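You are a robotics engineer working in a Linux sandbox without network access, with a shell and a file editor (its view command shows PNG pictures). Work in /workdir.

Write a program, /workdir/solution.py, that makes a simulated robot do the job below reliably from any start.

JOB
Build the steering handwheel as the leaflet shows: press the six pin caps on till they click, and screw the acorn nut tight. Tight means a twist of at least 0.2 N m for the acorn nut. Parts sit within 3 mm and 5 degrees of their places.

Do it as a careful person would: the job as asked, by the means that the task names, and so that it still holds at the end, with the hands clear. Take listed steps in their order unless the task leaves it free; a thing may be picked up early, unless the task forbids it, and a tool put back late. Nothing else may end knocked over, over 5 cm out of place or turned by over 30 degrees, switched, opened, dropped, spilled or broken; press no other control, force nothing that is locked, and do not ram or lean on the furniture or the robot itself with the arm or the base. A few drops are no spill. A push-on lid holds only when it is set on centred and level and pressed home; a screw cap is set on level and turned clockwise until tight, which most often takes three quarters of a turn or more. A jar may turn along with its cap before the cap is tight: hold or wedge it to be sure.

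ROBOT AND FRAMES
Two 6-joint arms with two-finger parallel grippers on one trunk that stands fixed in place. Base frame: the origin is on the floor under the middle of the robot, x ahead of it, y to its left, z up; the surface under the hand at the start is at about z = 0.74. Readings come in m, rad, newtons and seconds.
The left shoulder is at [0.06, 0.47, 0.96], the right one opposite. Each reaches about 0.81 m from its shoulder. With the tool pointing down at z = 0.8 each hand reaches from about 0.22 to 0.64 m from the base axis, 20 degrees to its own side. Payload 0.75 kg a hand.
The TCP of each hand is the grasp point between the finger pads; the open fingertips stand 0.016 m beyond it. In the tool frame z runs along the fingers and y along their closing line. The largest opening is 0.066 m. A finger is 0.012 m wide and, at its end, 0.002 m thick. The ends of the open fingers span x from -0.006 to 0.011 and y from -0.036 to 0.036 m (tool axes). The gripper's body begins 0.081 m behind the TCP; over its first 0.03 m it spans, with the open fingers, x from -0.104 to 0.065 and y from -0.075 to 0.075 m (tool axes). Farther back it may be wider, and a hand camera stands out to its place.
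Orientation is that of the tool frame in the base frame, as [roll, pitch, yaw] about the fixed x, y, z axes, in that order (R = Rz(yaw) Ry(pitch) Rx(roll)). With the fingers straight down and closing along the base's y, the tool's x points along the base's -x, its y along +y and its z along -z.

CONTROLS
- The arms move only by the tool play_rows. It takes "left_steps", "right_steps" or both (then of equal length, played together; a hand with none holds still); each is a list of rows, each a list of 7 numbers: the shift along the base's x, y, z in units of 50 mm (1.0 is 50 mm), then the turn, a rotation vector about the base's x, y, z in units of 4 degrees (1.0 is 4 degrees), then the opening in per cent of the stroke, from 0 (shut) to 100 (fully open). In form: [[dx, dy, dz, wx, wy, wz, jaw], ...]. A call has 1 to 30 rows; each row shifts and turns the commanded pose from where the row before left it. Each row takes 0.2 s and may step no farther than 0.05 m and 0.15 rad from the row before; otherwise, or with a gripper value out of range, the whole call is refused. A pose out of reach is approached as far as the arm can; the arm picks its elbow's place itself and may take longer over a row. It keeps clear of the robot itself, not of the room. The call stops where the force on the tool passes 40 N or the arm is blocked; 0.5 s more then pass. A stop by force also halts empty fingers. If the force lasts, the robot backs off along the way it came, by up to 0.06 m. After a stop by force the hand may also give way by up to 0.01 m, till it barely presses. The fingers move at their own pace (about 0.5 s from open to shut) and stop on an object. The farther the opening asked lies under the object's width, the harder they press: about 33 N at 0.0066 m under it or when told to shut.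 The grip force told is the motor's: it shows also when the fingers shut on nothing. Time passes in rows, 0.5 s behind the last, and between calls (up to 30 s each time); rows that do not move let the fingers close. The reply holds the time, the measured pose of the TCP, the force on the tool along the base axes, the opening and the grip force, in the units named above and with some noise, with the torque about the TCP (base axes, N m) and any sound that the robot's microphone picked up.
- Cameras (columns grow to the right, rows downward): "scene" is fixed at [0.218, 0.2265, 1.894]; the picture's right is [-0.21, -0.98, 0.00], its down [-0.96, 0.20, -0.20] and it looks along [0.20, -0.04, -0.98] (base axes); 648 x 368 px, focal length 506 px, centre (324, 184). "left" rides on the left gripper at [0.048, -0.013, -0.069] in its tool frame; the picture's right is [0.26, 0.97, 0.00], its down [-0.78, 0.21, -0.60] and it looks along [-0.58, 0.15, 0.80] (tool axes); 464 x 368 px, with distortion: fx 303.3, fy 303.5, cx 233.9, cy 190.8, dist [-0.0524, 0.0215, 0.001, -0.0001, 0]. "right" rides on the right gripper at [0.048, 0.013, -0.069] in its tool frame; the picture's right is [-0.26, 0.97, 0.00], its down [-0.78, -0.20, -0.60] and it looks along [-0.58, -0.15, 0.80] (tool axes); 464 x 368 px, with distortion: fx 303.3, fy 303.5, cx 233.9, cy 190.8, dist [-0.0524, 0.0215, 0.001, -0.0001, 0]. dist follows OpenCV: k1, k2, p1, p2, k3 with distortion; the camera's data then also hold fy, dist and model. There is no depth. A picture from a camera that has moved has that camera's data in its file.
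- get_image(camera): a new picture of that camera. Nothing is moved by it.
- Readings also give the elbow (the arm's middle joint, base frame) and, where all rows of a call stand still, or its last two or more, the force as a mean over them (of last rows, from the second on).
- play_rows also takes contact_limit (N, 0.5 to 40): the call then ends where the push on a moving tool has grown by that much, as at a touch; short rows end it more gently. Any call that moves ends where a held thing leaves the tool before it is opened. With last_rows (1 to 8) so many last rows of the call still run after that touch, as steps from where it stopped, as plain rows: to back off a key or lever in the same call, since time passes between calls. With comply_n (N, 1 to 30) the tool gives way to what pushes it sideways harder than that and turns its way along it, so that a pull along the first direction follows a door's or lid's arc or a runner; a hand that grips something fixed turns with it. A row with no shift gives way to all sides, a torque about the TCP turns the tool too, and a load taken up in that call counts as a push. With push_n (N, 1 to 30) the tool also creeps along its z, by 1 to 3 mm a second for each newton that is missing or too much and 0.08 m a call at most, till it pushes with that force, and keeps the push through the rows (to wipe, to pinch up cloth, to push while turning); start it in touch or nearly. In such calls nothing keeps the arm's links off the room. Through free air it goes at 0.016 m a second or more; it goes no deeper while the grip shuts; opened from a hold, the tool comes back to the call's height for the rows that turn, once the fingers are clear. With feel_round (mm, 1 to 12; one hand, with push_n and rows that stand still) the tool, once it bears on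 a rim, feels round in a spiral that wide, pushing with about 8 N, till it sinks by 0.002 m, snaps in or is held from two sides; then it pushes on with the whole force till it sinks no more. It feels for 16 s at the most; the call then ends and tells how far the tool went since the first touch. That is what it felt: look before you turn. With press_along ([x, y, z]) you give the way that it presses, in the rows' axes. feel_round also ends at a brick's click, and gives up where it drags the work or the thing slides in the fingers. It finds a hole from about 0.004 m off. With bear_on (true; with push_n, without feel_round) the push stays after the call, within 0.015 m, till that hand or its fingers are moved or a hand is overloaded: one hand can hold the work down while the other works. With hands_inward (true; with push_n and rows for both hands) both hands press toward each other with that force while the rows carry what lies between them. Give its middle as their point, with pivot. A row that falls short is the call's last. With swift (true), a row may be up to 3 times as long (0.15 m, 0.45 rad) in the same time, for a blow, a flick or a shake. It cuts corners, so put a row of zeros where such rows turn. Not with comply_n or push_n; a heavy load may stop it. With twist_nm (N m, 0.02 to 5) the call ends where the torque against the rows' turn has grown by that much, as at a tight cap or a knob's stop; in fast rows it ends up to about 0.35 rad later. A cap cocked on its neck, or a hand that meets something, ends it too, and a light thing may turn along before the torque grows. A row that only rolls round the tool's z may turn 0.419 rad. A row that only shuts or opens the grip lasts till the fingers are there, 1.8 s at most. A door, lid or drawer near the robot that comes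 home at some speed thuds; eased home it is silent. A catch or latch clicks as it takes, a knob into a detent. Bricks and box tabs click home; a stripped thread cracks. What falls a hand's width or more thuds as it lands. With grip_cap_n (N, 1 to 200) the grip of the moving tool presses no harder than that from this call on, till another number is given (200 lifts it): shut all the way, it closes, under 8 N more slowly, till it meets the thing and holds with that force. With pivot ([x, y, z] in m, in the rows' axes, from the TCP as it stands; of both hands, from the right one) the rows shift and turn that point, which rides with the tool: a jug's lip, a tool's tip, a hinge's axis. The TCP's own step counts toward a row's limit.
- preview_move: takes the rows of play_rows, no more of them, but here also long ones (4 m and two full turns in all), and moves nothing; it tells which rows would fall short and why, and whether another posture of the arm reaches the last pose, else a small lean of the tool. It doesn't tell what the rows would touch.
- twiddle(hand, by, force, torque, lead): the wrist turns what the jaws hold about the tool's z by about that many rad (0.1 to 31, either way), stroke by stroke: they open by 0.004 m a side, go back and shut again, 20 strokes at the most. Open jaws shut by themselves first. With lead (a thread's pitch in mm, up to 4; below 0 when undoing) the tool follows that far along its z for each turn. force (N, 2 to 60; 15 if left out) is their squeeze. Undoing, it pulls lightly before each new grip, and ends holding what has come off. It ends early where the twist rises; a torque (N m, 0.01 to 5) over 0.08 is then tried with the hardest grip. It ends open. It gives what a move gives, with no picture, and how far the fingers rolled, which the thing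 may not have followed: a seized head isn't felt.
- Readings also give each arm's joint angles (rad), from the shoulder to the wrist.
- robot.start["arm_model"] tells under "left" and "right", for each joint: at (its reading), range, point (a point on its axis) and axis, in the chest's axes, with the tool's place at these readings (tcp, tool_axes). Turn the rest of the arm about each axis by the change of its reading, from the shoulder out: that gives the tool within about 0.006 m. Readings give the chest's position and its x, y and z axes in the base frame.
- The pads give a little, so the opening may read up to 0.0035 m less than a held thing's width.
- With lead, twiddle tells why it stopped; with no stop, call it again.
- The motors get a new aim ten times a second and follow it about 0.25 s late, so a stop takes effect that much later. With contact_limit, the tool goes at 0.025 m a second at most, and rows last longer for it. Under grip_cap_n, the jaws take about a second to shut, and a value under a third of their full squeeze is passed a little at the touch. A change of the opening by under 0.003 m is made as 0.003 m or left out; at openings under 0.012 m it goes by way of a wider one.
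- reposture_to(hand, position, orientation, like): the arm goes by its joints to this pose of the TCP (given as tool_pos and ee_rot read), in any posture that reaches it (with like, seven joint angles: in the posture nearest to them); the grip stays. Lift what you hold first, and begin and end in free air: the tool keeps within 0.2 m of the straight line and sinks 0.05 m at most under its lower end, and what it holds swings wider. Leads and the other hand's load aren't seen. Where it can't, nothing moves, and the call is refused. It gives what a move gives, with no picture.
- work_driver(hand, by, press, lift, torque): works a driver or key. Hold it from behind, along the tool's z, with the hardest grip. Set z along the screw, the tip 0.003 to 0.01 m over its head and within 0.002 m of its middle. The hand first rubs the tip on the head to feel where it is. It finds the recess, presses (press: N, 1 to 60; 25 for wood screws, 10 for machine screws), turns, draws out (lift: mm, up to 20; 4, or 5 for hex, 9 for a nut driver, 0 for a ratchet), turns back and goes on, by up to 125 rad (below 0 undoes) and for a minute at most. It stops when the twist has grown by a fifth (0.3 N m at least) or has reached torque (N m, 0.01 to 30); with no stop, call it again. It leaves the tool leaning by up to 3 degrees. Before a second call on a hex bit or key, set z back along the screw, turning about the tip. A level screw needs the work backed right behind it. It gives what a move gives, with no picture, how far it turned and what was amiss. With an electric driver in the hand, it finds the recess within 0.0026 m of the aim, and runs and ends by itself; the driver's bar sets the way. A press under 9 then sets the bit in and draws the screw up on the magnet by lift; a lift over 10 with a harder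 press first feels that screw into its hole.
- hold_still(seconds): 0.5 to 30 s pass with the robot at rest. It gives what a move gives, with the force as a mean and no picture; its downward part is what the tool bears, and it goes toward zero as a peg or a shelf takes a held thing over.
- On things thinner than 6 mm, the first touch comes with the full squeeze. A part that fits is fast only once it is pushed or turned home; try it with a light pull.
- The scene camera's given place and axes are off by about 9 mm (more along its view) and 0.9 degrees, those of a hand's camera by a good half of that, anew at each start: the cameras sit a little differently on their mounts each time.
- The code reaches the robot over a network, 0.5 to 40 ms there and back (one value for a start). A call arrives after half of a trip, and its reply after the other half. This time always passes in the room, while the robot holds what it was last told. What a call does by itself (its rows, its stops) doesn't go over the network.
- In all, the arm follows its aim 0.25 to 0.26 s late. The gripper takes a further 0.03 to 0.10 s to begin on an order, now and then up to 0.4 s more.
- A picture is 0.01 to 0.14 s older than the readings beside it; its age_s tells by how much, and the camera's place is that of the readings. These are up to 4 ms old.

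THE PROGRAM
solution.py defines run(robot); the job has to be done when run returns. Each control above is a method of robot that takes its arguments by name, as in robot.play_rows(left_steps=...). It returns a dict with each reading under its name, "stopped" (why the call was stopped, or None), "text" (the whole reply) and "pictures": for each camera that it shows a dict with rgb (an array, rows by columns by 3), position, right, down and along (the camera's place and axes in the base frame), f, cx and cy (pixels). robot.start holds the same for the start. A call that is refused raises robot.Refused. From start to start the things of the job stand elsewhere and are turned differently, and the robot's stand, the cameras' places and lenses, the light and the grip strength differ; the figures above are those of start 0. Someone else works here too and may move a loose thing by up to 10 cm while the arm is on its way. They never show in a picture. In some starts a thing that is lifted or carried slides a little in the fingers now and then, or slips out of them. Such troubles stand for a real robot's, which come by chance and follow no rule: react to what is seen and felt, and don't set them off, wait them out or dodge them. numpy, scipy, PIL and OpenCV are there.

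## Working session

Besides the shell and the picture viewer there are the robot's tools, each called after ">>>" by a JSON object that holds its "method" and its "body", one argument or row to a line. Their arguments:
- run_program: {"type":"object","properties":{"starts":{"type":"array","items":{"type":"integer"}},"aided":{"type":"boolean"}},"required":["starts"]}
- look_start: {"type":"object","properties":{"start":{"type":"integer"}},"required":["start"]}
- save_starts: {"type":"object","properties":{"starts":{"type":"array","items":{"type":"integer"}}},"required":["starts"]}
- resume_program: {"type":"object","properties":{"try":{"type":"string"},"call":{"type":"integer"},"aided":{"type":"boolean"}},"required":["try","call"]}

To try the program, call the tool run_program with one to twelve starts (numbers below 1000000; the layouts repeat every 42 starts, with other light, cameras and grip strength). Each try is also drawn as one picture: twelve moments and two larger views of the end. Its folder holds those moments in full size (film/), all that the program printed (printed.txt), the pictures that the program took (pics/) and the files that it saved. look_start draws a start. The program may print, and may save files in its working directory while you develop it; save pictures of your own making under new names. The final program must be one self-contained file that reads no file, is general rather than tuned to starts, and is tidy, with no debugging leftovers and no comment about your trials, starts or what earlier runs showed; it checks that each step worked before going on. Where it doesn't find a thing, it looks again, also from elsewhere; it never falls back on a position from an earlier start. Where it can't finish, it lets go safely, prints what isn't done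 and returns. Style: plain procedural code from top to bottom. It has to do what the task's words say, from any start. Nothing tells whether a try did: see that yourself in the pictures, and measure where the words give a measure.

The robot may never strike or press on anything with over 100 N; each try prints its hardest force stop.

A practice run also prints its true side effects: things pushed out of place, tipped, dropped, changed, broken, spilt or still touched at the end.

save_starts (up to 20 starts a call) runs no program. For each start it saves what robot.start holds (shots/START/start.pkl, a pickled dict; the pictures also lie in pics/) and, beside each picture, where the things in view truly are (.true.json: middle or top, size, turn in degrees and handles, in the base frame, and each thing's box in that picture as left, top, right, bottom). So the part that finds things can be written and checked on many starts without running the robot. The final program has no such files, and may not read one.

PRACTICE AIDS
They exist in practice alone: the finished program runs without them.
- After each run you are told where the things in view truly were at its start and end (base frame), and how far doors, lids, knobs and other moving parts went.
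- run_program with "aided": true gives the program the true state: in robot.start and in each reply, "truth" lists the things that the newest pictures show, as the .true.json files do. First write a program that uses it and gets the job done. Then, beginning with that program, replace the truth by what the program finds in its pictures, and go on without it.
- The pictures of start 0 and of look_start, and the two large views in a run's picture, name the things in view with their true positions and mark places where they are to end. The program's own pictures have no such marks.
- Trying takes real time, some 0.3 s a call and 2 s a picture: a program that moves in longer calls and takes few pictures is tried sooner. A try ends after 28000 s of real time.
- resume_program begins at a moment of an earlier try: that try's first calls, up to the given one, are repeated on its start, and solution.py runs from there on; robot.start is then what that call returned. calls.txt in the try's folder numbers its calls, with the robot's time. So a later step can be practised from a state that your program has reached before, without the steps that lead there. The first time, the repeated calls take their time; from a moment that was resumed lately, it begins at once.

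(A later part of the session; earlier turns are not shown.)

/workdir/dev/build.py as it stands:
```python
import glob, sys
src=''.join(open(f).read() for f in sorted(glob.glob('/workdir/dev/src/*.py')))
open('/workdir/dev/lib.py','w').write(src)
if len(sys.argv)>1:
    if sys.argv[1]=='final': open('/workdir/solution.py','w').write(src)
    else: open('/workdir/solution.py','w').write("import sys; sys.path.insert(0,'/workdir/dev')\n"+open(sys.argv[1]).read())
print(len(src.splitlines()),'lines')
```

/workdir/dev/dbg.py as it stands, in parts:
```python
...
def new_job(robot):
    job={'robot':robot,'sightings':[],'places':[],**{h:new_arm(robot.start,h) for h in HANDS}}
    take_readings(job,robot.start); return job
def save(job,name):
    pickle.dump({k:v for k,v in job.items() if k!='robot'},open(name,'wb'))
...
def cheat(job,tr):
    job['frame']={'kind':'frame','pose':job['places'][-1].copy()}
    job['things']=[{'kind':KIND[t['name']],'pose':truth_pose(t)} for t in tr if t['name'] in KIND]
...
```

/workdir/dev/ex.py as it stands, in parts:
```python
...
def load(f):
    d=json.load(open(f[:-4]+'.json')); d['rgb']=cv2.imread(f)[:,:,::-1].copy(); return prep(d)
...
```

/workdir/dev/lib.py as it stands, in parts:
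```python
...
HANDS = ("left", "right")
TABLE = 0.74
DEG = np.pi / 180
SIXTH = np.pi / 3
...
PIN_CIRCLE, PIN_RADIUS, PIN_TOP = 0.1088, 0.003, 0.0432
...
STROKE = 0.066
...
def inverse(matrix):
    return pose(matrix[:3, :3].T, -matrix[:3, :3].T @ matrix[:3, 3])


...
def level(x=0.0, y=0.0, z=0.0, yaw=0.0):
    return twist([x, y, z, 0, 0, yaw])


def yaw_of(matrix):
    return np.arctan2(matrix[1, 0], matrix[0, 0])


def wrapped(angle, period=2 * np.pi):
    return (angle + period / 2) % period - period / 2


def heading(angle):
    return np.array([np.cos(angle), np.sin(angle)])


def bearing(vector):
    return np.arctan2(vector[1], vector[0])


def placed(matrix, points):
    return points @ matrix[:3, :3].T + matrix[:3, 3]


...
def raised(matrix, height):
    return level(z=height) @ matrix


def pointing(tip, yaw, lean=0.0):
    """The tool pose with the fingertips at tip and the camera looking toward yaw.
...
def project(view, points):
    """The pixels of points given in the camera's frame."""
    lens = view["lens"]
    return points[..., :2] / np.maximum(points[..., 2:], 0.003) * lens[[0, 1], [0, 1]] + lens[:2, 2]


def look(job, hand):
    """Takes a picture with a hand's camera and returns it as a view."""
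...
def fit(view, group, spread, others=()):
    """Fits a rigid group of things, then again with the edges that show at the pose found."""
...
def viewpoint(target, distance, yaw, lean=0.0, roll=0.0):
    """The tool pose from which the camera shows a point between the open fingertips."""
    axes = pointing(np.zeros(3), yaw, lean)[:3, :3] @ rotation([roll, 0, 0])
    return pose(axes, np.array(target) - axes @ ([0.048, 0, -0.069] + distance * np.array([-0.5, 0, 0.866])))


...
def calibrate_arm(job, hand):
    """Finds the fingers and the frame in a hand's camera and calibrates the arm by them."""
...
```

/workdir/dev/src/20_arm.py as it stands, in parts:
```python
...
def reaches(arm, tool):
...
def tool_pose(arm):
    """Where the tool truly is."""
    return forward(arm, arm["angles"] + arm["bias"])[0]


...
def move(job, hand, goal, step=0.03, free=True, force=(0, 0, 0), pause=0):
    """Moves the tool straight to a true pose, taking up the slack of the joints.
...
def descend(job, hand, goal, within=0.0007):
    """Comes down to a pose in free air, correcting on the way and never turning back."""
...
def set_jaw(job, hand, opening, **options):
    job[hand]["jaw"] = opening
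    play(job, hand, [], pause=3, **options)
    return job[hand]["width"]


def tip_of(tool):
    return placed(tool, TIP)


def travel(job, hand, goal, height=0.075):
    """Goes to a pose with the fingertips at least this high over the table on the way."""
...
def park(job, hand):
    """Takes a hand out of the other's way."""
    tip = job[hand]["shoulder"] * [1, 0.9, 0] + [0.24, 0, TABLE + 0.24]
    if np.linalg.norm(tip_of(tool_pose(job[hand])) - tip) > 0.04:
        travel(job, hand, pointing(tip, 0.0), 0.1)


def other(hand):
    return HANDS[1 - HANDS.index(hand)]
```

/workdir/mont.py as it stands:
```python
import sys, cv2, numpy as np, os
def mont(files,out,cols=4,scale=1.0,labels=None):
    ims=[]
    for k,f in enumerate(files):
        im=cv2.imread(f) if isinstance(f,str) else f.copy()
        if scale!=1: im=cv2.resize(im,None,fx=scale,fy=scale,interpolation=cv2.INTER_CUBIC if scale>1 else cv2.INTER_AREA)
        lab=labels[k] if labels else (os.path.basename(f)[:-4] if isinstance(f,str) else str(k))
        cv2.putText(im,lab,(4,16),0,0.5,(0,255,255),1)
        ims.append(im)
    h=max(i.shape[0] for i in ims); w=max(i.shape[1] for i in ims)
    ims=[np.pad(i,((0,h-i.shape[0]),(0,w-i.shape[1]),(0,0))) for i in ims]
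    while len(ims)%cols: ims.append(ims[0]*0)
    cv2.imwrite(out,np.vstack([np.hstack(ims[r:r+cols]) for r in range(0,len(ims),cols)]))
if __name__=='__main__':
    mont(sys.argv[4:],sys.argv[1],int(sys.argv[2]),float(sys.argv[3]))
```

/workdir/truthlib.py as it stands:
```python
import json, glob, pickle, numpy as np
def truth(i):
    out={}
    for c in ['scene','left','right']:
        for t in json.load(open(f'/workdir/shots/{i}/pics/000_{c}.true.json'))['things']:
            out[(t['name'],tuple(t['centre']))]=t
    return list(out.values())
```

```bash
cd /workdir; python - <<'E'
import cv2
from mont import mont
mont([f'shots/{i}/pics/000_scene.png' for i in (0,1,5,8,9,19)],'tmp/a.png',2,1.3)
E
cat dev/ex.py | head -150; ls runs; ls runs/004_start0 runs/004_start0/pics | head -80
```

```text
"""exploration helpers"""
import numpy as np, cv2, json, pickle
from scipy.spatial.transform import Rotation as Rot
def T_of(R,p):
    T=np.eye(4); T[:3,:3]=R; T[:3,3]=p; return T
def inv(T):
    return T_of(T[:3,:3].T,-T[:3,:3].T@T[:3,3])
def tw(v):
    return T_of(Rot.from_rotvec(v[3:6]).as_matrix(),v[:3])
def untw(T):
    return np.r_[T[:3,3],Rot.from_matrix(T[:3,:3]).as_rotvec()]
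def ap(T,P): return P@T[:3,:3].T+T[:3,3]
def planar(x,y,yaw,z=0.74): return tw(np.array([x,y,z,0,0,yaw]))
def prep(pic):
    K=np.array([[pic['f'],0,pic['cx']],[0,pic.get('fy',pic['f']),pic['cy']],[0,0,1.]])
    rgb=pic['rgb']
    if 'dist' in pic: rgb=cv2.undistort(rgb,K,np.array(pic['dist'],float))
    R=np.array([pic['right'],pic['down'],pic['along']]).T
    u,_,vt=np.linalg.svd(R)
    return dict(K=K,rgb=rgb,T=T_of(u@vt,pic['position']),img=cv2.GaussianBlur(rgb.astype(np.float32),(0,0),0.7))
def load(f):
    d=json.load(open(f[:-4]+'.json')); d['rgb']=cv2.imread(f)[:,:,::-1].copy(); return prep(d)
def proj(K,P): 
    z=np.maximum(P[...,2:],1e-3)
    return P[...,:2]/z*[K[0,0],K[1,1]]+K[:2,2]
def ortho(v,T,z,c,half,res):
    n=int(2*half/res); g=(np.arange(n)-n/2+.5)*res
    X,Y=np.meshgrid(c[0]+g,c[1]-g)
    uv=proj(v['K'],ap(inv(T),np.dstack([X,Y,np.full_like(X,z)]))).astype(np.float32)
    return cv2.remap(v['rgb'],uv[...,0],uv[...,1],cv2.INTER_CUBIC)
def line(a,b,n):
    a,b=np.array(a,float),np.array(b,float); s=(np.arange(n)+.5)/n
    return np.hstack([a+s[:,None]*(b-a),np.tile((b-a)/np.linalg.norm(b-a),(n,1))])
def arc(r,z,a0,a1,n,c=(0,0)):
    a=a0+(np.arange(n)+.5)/n*(a1-a0)
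    return np.c_[c[0]+r*np.cos(a),c[1]+r*np.sin(a),np.full(n,z),-np.sin(a),np.cos(a),np.zeros(n)]
def six(E):
    out=[]
    for k in range(6):
        R=Rot.from_euler('z',k*60,degrees=True).as_matrix(); out.append(np.hstack([E[:,:3]@R.T,E[:,3:]@R.T]))
    return np.vstack(out)
def rod(c,r,z0,z1,n,eye):
    d=eye[:2]-c; rho=np.linalg.norm(d); a0=np.arctan2(d[1],d[0]); da=np.arccos(min(1,r/rho))
    return np.vstack([line([c[0]+r*np.cos(a),c[1]+r*np.sin(a),z0],[c[0]+r*np.cos(a),c[1]+r*np.sin(a),z1],n) for a in(a0-da,a0+da)])
def visible(E,eye,solid):
    d=eye-E[:,:3]; d/=np.linalg.norm(d,axis=1)[:,None]
    s=np.r_[np.arange(0.001,0.012,0.001),np.arange(0.012,0.1,0.0025)]
    return ~solid(E[:,None,:3]+s[None,:,None]*d[:,None]).any(1)
def search(v,uv,n,L):
    s=np.arange(-L-1,L+1.01,0.5); t=np.c_[-n[:,1],n[:,0]]
    prof=0
    for k in(-1.5,0,1.5):
        q=(uv[:,None]+s[None,:,None]*n[:,None]+k*t[:,None]).astype(np.float32)
        prof=prof+cv2.remap(v['img'],q[...,0],q[...,1],cv2.INTER_LINEAR,borderMode=cv2.BORDER_REPLICATE)/3
    g=np.linalg.norm(prof[:,2:]-prof[:,:-2],axis=2); s=s[1:-1]
    pk=(g[:,1:-1]>=g[:,:-2])&(g[:,1:-1]>g[:,2:])
    sc=pk*np.sqrt(g[:,1:-1])*np.exp(-0.5*(s[1:-1]/(0.7*L))**2)
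    j=sc.argmax(1)+1; i=np.arange(len(j))
    a,b,c=g[i,j-1],g[i,j],g[i,j+1]
    off=s[j]+0.25*(a-c)/np.minimum(a-2*b+c,-1e-6)
    return off,np.where(sc.max(1)>0,b,0)
def measure(v,Tco,model,par,L):
    eye=inv(Tco)[:3,3]; E,solid=model(par,eye)
    P=ap(Tco,E[:,:3]); uv=proj(v['K'],P); t=proj(v['K'],ap(Tco,E[:,:3]+1e-4*E[:,3:]))-uv
    t/=np.linalg.norm(t,axis=1)[:,None]+1e-12; n=np.c_[-t[:,1],t[:,0]]
    h,w=v['img'].shape[:2]
    ok=(P[:,2]>0.02)&(uv[:,0]>4)&(uv[:,0]<w-5)&(uv[:,1]>4)&(uv[:,1]<h-5)
    idx=np.flatnonzero(ok); idx=idx[visible(E[idx],eye,solid)]
    if 'mask' in v: idx=idx[v['mask'][uv[idx,1].astype(int),uv[idx,0].astype(int)]==0]
    off,g=search(v,uv[idx],n[idx],L); k=g>4
    return idx[k],(uv[idx]+off[:,None]*n[idx])[k],n[idx][k],g[k],uv[idx]
def resid(v,Tco,model,par,m):
    E,_=model(par,inv(Tco)[:3,3])
    return ((proj(v['K'],ap(Tco,E[m[0],:3]))-m[1])*m[2]).sum(1)
def fit(v,Tco,model,par,Ls=(12,12,8,8,5,5,3,3,2)):
    for L in Ls:
        m=measure(v,Tco,model,par,L)
        E,_=model(par,inv(Tco)[:3,3]); X=E[m[0],:3]
        for it in range(4):
            f=lambda T:((proj(v['K'],ap(T,X))-m[1])*m[2]).sum(1)
            r=f(Tco); J=np.stack([(f(Tco@tw(np.eye(6)[k]*1e-6))-r)/1e-6 for k in range(6)],1)
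            w=np.minimum(m[3]/15,1)/(1+(r/(0.25*L))**2)**2
            H=J.T@(J*w[:,None])+np.diag([1e4]*3+[1e3]*3)
            Tco=Tco@tw(-np.linalg.solve(H,J.T@(w*r)))
    return Tco,np.mean(np.abs(r)<0.7),len(r)
def draw(v,Tco,model,par,sc=2):
    im=cv2.resize(v['rgb'][:,:,::-1],None,fx=sc,fy=sc,interpolation=cv2.INTER_CUBIC)
    for u in measure(v,Tco,model,par,2)[4]: cv2.circle(im,tuple(np.round((u+.5)*sc-.5).astype(int)),1,(0,255,0),-1)
    return im
FR=dict(ri=.089,H=.028,hw=.0105,fl=.010,rp=.107,pr=.003,pt=.046,hr=.038,hh=.028,hf=.010,hhw=.0105,br=.014,bh=.028,sr=.005,st=.0535,rw=.004,rh=.010,ro=.125)
def frame(p,eye):
    g=type('g',(),p); E=[]; S=np.pi/3
    for r in(g.ri,g.ro):
        a=np.arcsin(g.hw/r); E+=[arc(r,g.H,a,S-a,24),arc(r,0,0,S,16),arc(r,g.fl,-a,a,4)]
    xi,xo=np.sqrt(g.ri**2-g.hw**2),np.sqrt(g.ro**2-g.hw**2); xh=np.sqrt(g.hr**2-g.hhw**2)
    for s in(-1,1):
        E+=[line([xi,s*g.hw,g.H],[xo,s*g.hw,g.H],12),line([xi,s*g.hw,g.fl],[xo,s*g.hw,g.fl],6),line([xi,s*g.hw,g.fl],[xi,s*g.hw,g.H],5),line([xo,s*g.hw,g.fl],[xo,s*g.hw,g.H],5)]
        E+=[line([g.hr,s*g.rw,g.rh],[g.ri,s*g.rw,g.rh],12),line([g.hhw*3**.5,s*g.hhw,g.hh],[xh,s*g.hhw,g.hh],7),line([xh,s*g.hhw,g.hf],[xh,s*g.hhw,g.hh],5),line([g.hhw*3**.5,s*g.hhw,g.hf],[xh,s*g.hhw,g.hf],4)]
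    a=np.arcsin(g.hhw/g.hr); E+=[arc(g.hr,g.hh,a,S-a,7),arc(g.hr,g.hf,-a,a,6),arc(g.br,g.bh,0,S,5),arc(g.sr-.001,g.st,0,S,3),arc(g.pr-.001,g.pt,0,2*np.pi,8,(g.rp,0))]
    E=[six(np.vstack(E)),rod(np.zeros(2),g.sr,g.bh+.002,g.st-.002,10,eye)]
    E+=[rod(g.rp*np.array([np.cos(k*S),np.sin(k*S)]),g.pr,g.fl+.004,g.pt-.003,10,eye) for k in range(6)]
    def solid(P):
        r=np.hypot(P[...,0],P[...,1]); a=(np.arctan2(P[...,1],P[...,0])+S/2)%S-S/2; x,y,z=r*np.cos(a),np.abs(r*np.sin(a)),P[...,2]
        return ((r>g.ri)&(r<g.ro)&(z<np.where(y>g.hw,g.H,g.fl)))|((r<g.hr)&(z<np.where(y>g.hhw,g.hh,g.hf)))|((r<g.br)&(z<g.bh))|((r<g.sr-2e-4)&(z<g.st))|((np.hypot(x-g.rp,y)<g.pr-2e-4)&(z<g.pt))|((r<g.ri)&(y<g.rw)&(z<g.rh))
    return np.vstack(E),solid
def dark(v):
    m=(v['img'].max(2)<75)&(v['img'].max(2)-v['img'].min(2)<12)
    m=cv2.morphologyEx(m.astype(np.uint8),cv2.MORPH_OPEN,np.ones((7,7)))
    return cv2.dilate(m,np.ones((7,7)))
def bundle(vs,Ts,model,par,free,Ls=(4,3,3,2,2,2),verbose=True):
    par=dict(par); Ts=list(Ts)
    for L in Ls:
        ms=[measure(v,T,model,par,L) for v,T in zip(vs,Ts)]
        for it in range(2):
            n=len(free); N=n+6*len(vs); H=np.eye(N)*1e3; b=np.zeros(N); rs=[]
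            for i,(v,T,m) in enumerate(zip(vs,Ts,ms)):
                r=resid(v,T,model,par,m); rs.append(r)
                J=np.stack([(resid(v,T,model,{**par,k:par[k]+1e-6},m)-r)/1e-6 for k in free]+[(resid(v,T@tw(np.eye(6)[k]*1e-6),model,par,m)-r)/1e-6 for k in range(6)],1)
                w=np.minimum(m[3]/15,1)/(1+(r/(0.35*L))**2)**2
                ix=np.r_[np.arange(n),n+6*i+np.arange(6)]
                H[np.ix_(ix,ix)]+=J.T@(J*w[:,None]); b[ix]+=J.T@(w*r)
            d=-np.linalg.solve(H,b)
            for k,x in zip(free,d): par[k]+=x
            Ts=[T@tw(d[n+6*i:n+6*i+6]) for i,T in enumerate(Ts)]
    if verbose:
        sd=np.sqrt(np.diag(np.linalg.inv(H)))*0.4
        print('median |r|',np.median(np.abs(np.concatenate(rs))),{k:'%.2f+-%.2f'%(par[k]*1e3,s*1e3) for k,s in zip(free,sd)})
    return par,Ts
J6=[0,1,3,4,5,6]
def arm(start,h):
    m=start['arm_model'][h]; c=np.array(start['chest position'])
    ax=np.array(m['axis'])[J6]; ax/=np.linalg.norm(ax,axis=1)[:,None]
    u,_,vt=np.linalg.svd(np.array(m['tool_axes']).T)
    return dict(q0=np.array(m['at'])[J6],ax=ax,pt=np.array(m['point'])[J6]+c,lim=np.array(m['range'])[J6],T0=T_of(u@vt,np.array(m['tcp'])+c))
def fk(a,q):
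    T=np.eye(4); ax=[];pt=[]
    for w,p,d in zip(a['ax'],a['pt'],q-a['q0']):
        ax.append(T[:3,:3]@w); pt.append(ap(T,p))
        R=cv2.Rodrigues(w*d)[0]; T=T@T_of(R,p-R@p)
    T=T@a['T0']; ax=np.array(ax)
    return T,np.vstack([np.cross(ax,T[:3,3]-np.array(pt)).T,ax.T])
def diff(A,B): return np.r_[A[:3,3]-B[:3,3],cv2.Rodrigues(A[:3,:3]@B[:3,:3].T)[0].ravel()]
def ik(a,T,q):
    q=q.copy(); W=np.array([1,1,1,.2,.2,.2])
    for i in range(60):
        F,J=fk(a,q); e=diff(T,F)*W; J=J*W[:,None]
        if np.linalg.norm(e)<1e-6: break
        d=np.linalg.solve(J.T@J+1e-6*np.eye(6),J.T@e); d*=min(1,0.3/np.abs(d).max())
        q=np.clip(q+d,a['lim'][:,0],a['lim'][:,1]); q[2]=max(q[2],0.25)
    return q,np.linalg.norm(e)
004_start0
005_start1
005_start19
005_start8
005_start9
006_start1
007_start1
008_start0
009_start1
010_start1
011_start1
runs/004_start0:
calls.txt
film
film.png
log.pkl
pics
printed.txt
solution.py

runs/004_start0/pics:
000_left.json
000_left.png
000_right.json
000_right.png
000_scene.json
000_scene.png
002_right.json
002_right.png
004_right.json
004_right.png
006_right.json
006_right.png
009_right.json
009_right.png
011_right.json
011_right.png
013_right.json
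013_right.png
015_right.json
015_right.png
019_right.json
019_right.png
021_right.json
021_right.png
024_left.json
024_left.png
026_left.json
026_left.png
028_left.json
028_left.png
030_left.json
030_left.png
033_left.json
033_left.png
035_left.json
035_left.png
038_left.json
038_left.png
040_left.json
040_left.png
042_left.json
042_left.png
045_left.json
045_left.png
088_scene.json
088_scene.png
```

View /workdir/tmp/a.png

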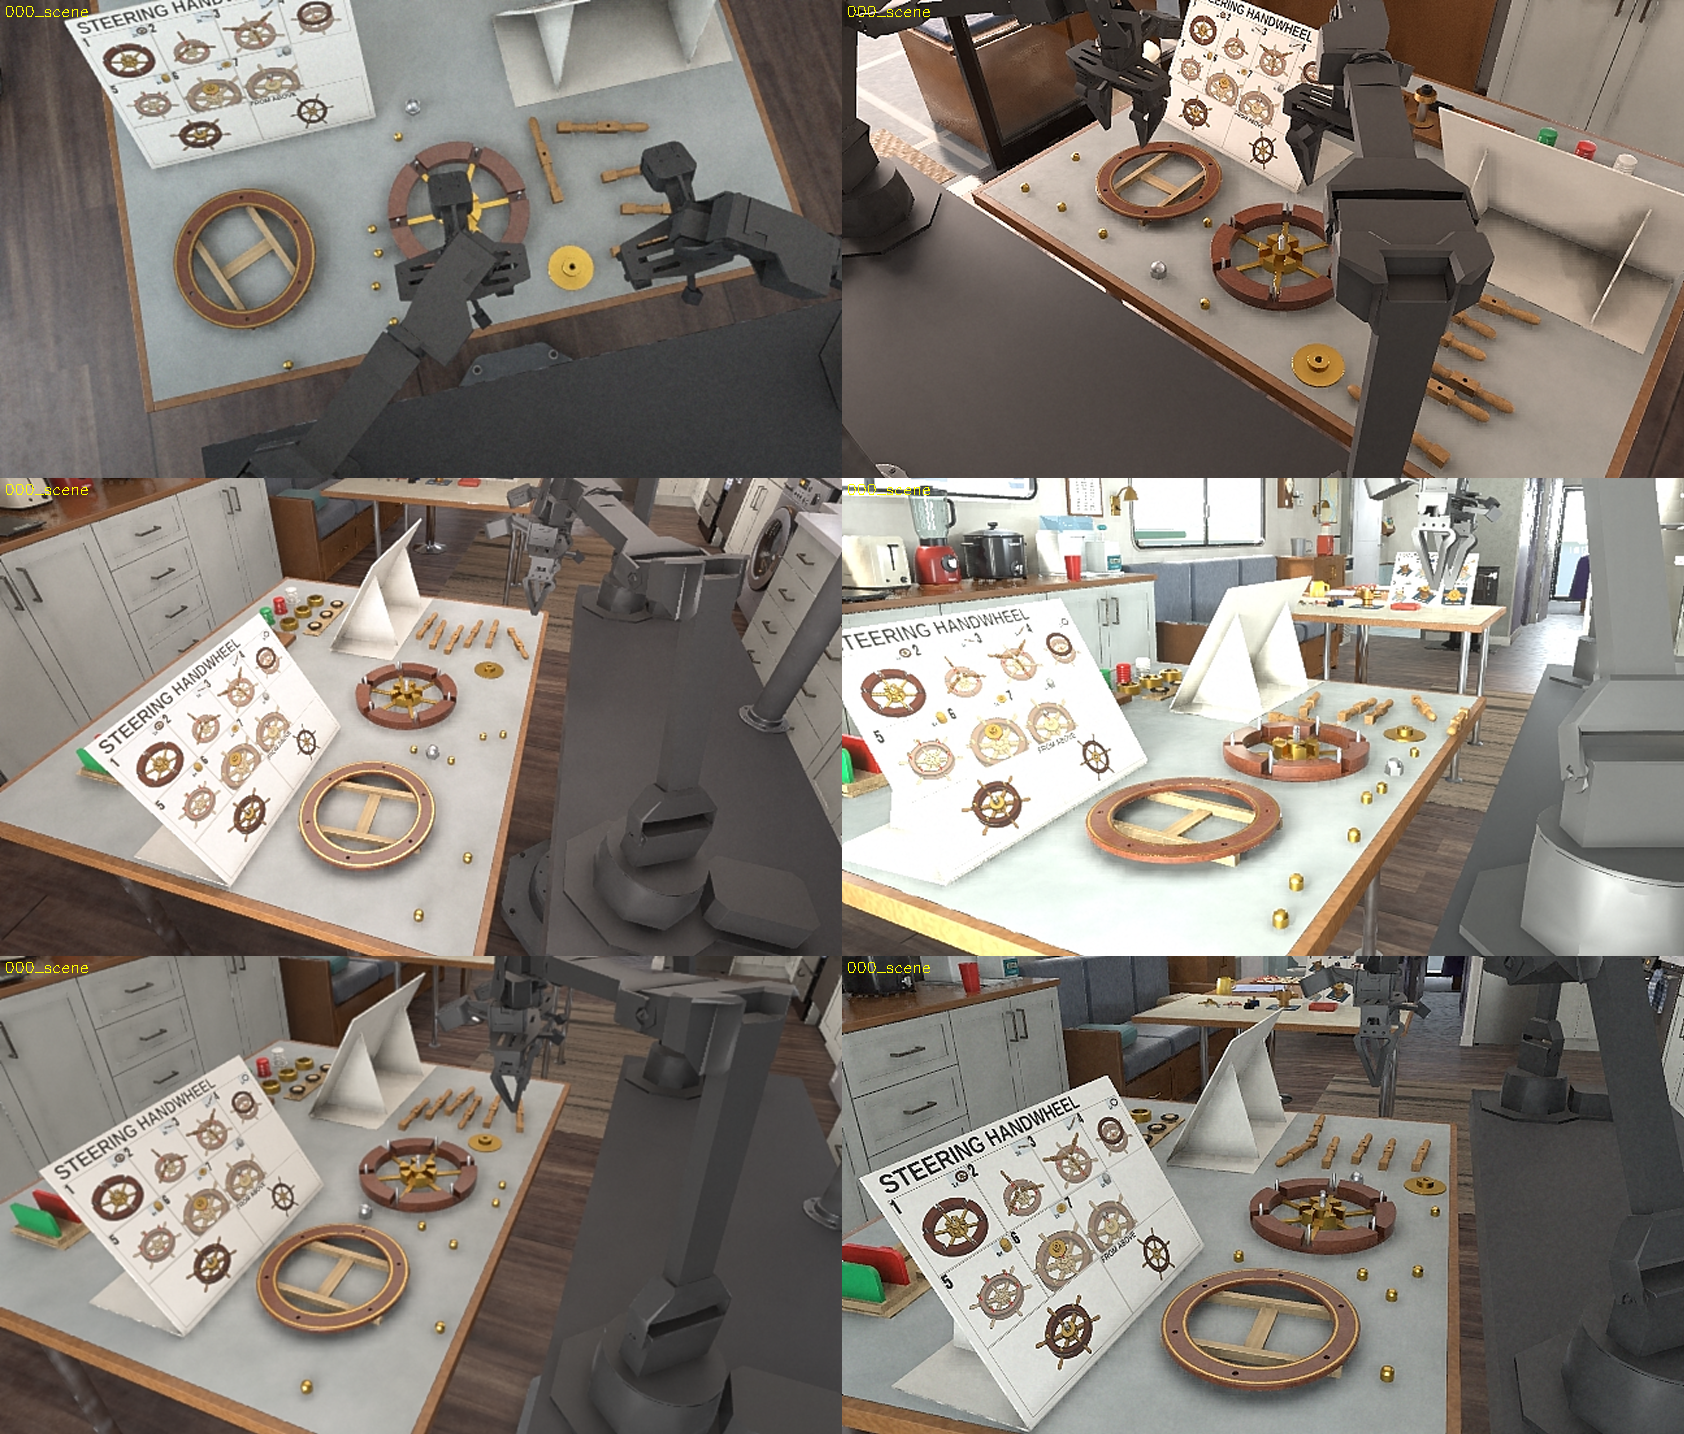

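```bash
cd /workdir; python - <<'E'
from truthlib import *
for t in truth(1): print({k:v for k,v in t.items() if k not in('box','in_picture')})
E
cat dev/plt.py | head -40; cat runs/011_start1/calls.txt | tail -3; cat dev/p2.py
```

```text
{'name': 'wheel frame', 'centre': [0.475, -0.08, 0.767], 'size': [0.25, 0.247, 0.054], 'yaw': -90.0, 'tilt': 0, 'foot_top_z': [0.74, 0.793]}
{'name': 'wheel spoke', 'centre': [0.385, -0.423, 0.749], 'size': [0.167, 0.018, 0.018], 'yaw': -89.0, 'tilt': 0, 'foot_top_z': [0.74, 0.758]}
{'name': 'wheel spoke', 'centre': [0.301, -0.405, 0.749], 'size': [0.167, 0.018, 0.018], 'yaw': 82.0, 'tilt': 0, 'foot_top_z': [0.74, 0.758]}
{'name': 'wheel spoke', 'centre': [0.42, -0.446, 0.749], 'size': [0.167, 0.018, 0.018], 'yaw': -90.0, 'tilt': 0, 'foot_top_z': [0.74, 0.758]}
{'name': 'wheel spoke', 'centre': [0.48, -0.377, 0.749], 'size': [0.167, 0.018, 0.018], 'yaw': -88.0, 'tilt': 0, 'foot_top_z': [0.74, 0.758]}
{'name': 'wheel spoke', 'centre': [0.537, -0.372, 0.749], 'size': [0.167, 0.018, 0.018], 'yaw': -92.0, 'tilt': 0, 'foot_top_z': [0.74, 0.758]}
{'name': 'wheel spoke', 'centre': [0.593, -0.418, 0.749], 'size': [0.167, 0.018, 0.018], 'yaw': -81.0, 'tilt': 0, 'foot_top_z': [0.74, 0.758]}
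{'name': 'face ring', 'centre': [0.496, 0.237, 0.758], 'size': [0.25, 0.247, 0.008], 'yaw': -89.0, 'tilt': 0, 'foot_top_z': [0.754, 0.762]}
{'name': 'hub plate', 'centre': [0.322, -0.262, 0.748], 'size': [0.08, 0.08, 0.016], 'yaw': -91.0, 'tilt': 0, 'foot_top_z': [0.74, 0.756]}
{'name': 'pin cap', 'centre': [0.464, 0.082, 0.748], 'size': [0.016, 0.016, 0.016], 'yaw': 47.0, 'tilt': 0, 'foot_top_z': [0.74, 0.755]}
{'name': 'pin cap', 'centre': [0.453, 0.439, 0.748], 'size': [0.016, 0.016, 0.016], 'yaw': -80.0, 'tilt': 0, 'foot_top_z': [0.74, 0.755]}
{'name': 'pin cap', 'centre': [0.327, 0.333, 0.748], 'size': [0.016, 0.016, 0.016], 'yaw': -135.0, 'tilt': 0, 'foot_top_z': [0.74, 0.755]}
{'name': 'pin cap', 'centre': [0.322, 0.438, 0.748], 'size': [0.016, 0.016, 0.016], 'yaw': 44.0, 'tilt': 0, 'foot_top_z': [0.74, 0.755]}
{'name': 'pin cap', 'centre': [0.323, 0.214, 0.748], 'size': [0.016, 0.016, 0.016], 'yaw': 68.0, 'tilt': 0, 'foot_top_z': [0.74, 0.755]}
{'name': 'pin cap', 'centre': [0.307, -0.047, 0.748], 'size': [0.016, 0.016, 0.016], 'yaw': -30.0, 'tilt': 0, 'foot_top_z': [0.74, 0.755]}
{'name': 'acorn nut', 'centre': [0.315, 0.066, 0.753], 'size': [0.026, 0.03, 0.026], 'yaw': -111.0, 'tilt': 0, 'foot_top_z': [0.74, 0.766]}
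import numpy as np, cv2
def plot(series,w=320,h=240,title='',xr=None,yr=None):
    im=np.full((h,w,3),255,np.uint8)
    X=np.concatenate([np.asarray(s[0],float) for s in series]);Y=np.concatenate([np.asarray(s[1],float) for s in series])
    x0,x1=xr or (X.min(),X.max());y0,y1=yr or (Y.min(),Y.max())
    f=lambda x,y:np.c_[10+(np.asarray(x)-x0)/(x1-x0+1e-12)*(w-20),h-10-(np.asarray(y)-y0)/(y1-y0+1e-12)*(h-40)].astype(np.int32)
    cv2.polylines(im,[f([x0,x1],[0,0])],False,(200,200,200)); cv2.polylines(im,[f([0,0],[y0,y1])],False,(200,200,200))
    for s,c in zip(series,[(200,0,0),(0,0,200),(0,150,0),(0,0,0),(200,0,200),(0,150,200)]*3):
        p=f(s[0],s[1]); cv2.polylines(im,[p],False,c)
        for u in p: cv2.circle(im,tuple(u),2,c,-1)
    cv2.putText(im,f'{title} x[{x0:.3g},{x1:.3g}] y[{y0:.3g},{y1:.3g}]',(3,14),0,0.42,(0,0,0))
    return im
118 160.1 s play_rows
119 166.7 s play_rows
120 167.6 s play_rows
from dbg import *
def run(robot):
    job=new_job(robot); h='right'; arm=job[h]; park(job,'left')
    g=pointing(np.r_[arm['shoulder'][:2]+.56*heading(.8),TABLE+.09],.5); travel(job,h,raised(g,.03)); move(job,h,g,pause=3)
    q=joint_angles(arm,arm['command'],arm['angles']); log=[]
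    for j,d in ((0,.06),(1,.22),(2,.15),(3,.1),(4,.1),(5,.1)):
        for s in [1]*14+[-1]*22+[1]*8:
            q=q.copy(); q[j]+=s*d*DEG; play(job,h,[forward(arm,q)[0]]); log.append((j,q,arm['angles'],np.array(job['reply'][h+'_joint angles'])[JOINTS]))
    pickle.dump(log,open('log.pkl','wb'))
```

```bash
cd /workdir/dev; cat > p4.py <<'E'
from dbg import *
def run(robot):
    job=new_job(robot)
    for h in HANDS[::-1]: print(calibrate_arm(job,h))
    cheat(job,robot.start['truth']); save(job,'job.pkl'); print('calls done'); views=[]
    T=job['things']
    def near(kind,h,n=0): return sorted([t for t in T if t['kind']==kind],key=lambda t:np.linalg.norm(t['pose'][:2,3]-job[h]['shoulder'][:2]))[n]
    for h,kind,n in (('left','cap',0),('left','nut',0),('left','ring',0),('right','spoke',1),('right','plate',0)):
        park(job,other(h)); th=near(kind,h,n); arm=job[h]; c=th['pose'][:3,3]+[0,0,.008]; b=bearing(c-arm['shoulder'])
        for yaw,lean,d,off in ((0,0,.15,0),(1.2,20,.14,.02),(-1.2,20,.14,-.02),(2.4,-15,.13,.03),(-2.4,0,.13,-.04),(0,-25,.2,0),(0.3,30,.15,0)):
            cc=c.copy()
            if kind=='spoke': cc=placed(th['pose'],np.array([off,0,.008]))
            if kind=='ring': cc[:2]+=.1*heading(b+yaw); d+=.02
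            g=viewpoint(cc,d,b+yaw,lean*DEG)
            while tip_of(g)[2]<TABLE+.04: g=raised(g,.005)
            if not reaches(arm,g): continue
            travel(job,h,g,.08); v=look(job,h); v['thing']=th; views.append(v)
    pickle.dump(views,open('views.pkl','wb'))
    # slide the frame
    h='right'; arm=job[h]; F=job['frame']['pose']; c=F[:3,3]
    a=min([yaw_of(F)+SIXTH*(k+.5) for k in range(6)],key=lambda a:abs(wrapped(a+np.pi/2)))
    g=pointing(np.r_[c[:2]+PIN_CIRCLE*heading(a),TABLE+.012],wrapped(a+np.pi/2,np.pi)); print(reaches(arm,g))
    travel(job,h,raised(g,.06)); descend(job,h,g,.002); print(set_jaw(job,h,0))
    move(job,h,level(y=-.075)@g,step=.008,free=False); set_jaw(job,h,STROKE); move(job,h,raised(tool_pose(arm),.1))
E
python build.py p4.py
```

```text
945 lines
```

>>> {"method": "run_program", "body": {
  "starts": [1],
  "aided": true
}}

```text
start 1: the program ran to its end; ended at 327 s after 195 calls; force stops 0; side effects: none; picture: runs/012_start1/film.png
truly, at the start (base frame, m): wheel frame middle [0.475, -0.08, 0.767], turned -90.0 degrees; wheel spoke middle [0.385, -0.423, 0.749], turned -89.0 degrees; wheel spoke middle [0.301, -0.405, 0.749], turned 82.0 degrees; wheel spoke middle [0.42, -0.446, 0.749], turned -90.0 degrees; wheel spoke middle [0.48, -0.377, 0.749], turned -88.0 degrees; wheel spoke middle [0.537, -0.372, 0.749], turned -92.0 degrees; wheel spoke middle [0.593, -0.418, 0.749], turned -81.0 degrees; face ring middle [0.496, 0.237, 0.758], turned -89.0 degrees; hub plate middle [0.322, -0.262, 0.748], turned -91.0 degrees; pin cap middle [0.464, 0.082, 0.748], turned 47.0 degrees; pin cap middle [0.453, 0.439, 0.748], turned -80.0 degrees; pin cap middle [0.327, 0.333, 0.748], turned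 -135.0 degrees; pin cap middle [0.322, 0.438, 0.748], turned 44.0 degrees; pin cap middle [0.323, 0.214, 0.748], turned 68.0 degrees; pin cap middle [0.307, -0.047, 0.748], turned -30.0 degrees; acorn nut middle [0.315, 0.066, 0.753], turned -111.0 degrees
truly, at the end (base frame, m): wheel frame middle [0.47, -0.142, 0.767], turned -90.0 degrees; wheel spoke middle [0.385, -0.423, 0.749], turned -89.0 degrees; wheel spoke middle [0.301, -0.405, 0.749], turned 82.0 degrees; wheel spoke middle [0.42, -0.446, 0.749], turned -90.0 degrees; wheel spoke middle [0.48, -0.377, 0.749], turned -88.0 degrees; wheel spoke middle [0.537, -0.372, 0.749], turned -92.0 degrees; wheel spoke middle [0.593, -0.418, 0.749], turned -81.0 degrees; face ring middle [0.496, 0.237, 0.758], turned -89.0 degrees; hub plate middle [0.322, -0.262, 0.748], turned -91.0 degrees; pin cap middle [0.464, 0.082, 0.748], turned 47.0 degrees; pin cap middle [0.453, 0.439, 0.748], turned -80.0 degrees; pin cap middle [0.327, 0.333, 0.748], turned -135.0 degrees; pin cap middle [0.322, 0.438, 0.748], turned 44.0 degrees; pin cap middle [0.323, 0.214, 0.748], turned 68.0 degrees; pin cap middle [0.307, -0.047, 0.748], turned -30.0 degrees; acorn nut middle [0.315, 0.066, 0.753], turned -111.0 degrees
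True
True
calls done
True
0.0323
```

```bash
cd /workdir/dev; cat > t23.py <<'E'
from dbg import *
vs=pickle.load(open('../runs/012_start1/views.pkl','rb')); print([v['thing']['kind'] for v in vs])
ims=[]
for v in vs:
    k=v['thing']['kind']
    if k in('cap','nut'):
        r=fit(v,[v['thing']],(.005,.005,.001,.003,.003,.1 if k=='nut' else 0)); th={**v['thing'],'pose':r['pose']}
        c=project(v,placed(inverse(v['pose'])@r['pose'],np.array([0,0,.008 if k=='cap' else .013]))); s=4.2 if k=='cap' else 2.8
        M=np.array([[s,0,120-s*c[0]],[0,s,120-s*c[1]]]); im=cv2.warpAffine(np.clip(v['image'][:,:,::-1],0,255).astype(np.uint8),M,(240,240),flags=cv2.INTER_CUBIC)
        ims.append(im)
mont(ims,'../tmp/a.png',7)
ims=[np.clip(v['image'][:,:,::-1],0,255).astype(np.uint8) for v in vs if v['thing']['kind'] in('spoke','ring')]
mont(ims[:3]+ims[7:13],'../tmp/b.png',3,1.2)
E
python t23.py
```

```text
['cap', 'cap', 'cap', 'cap', 'cap', 'cap', 'nut', 'nut', 'nut', 'nut', 'nut', 'nut', 'nut', 'ring', 'ring', 'ring', 'ring', 'ring', 'ring', 'spoke', 'spoke', 'spoke', 'spoke', 'spoke', 'spoke', 'spoke', 'plate', 'plate', 'plate', 'plate', 'plate', 'plate', 'plate']
```

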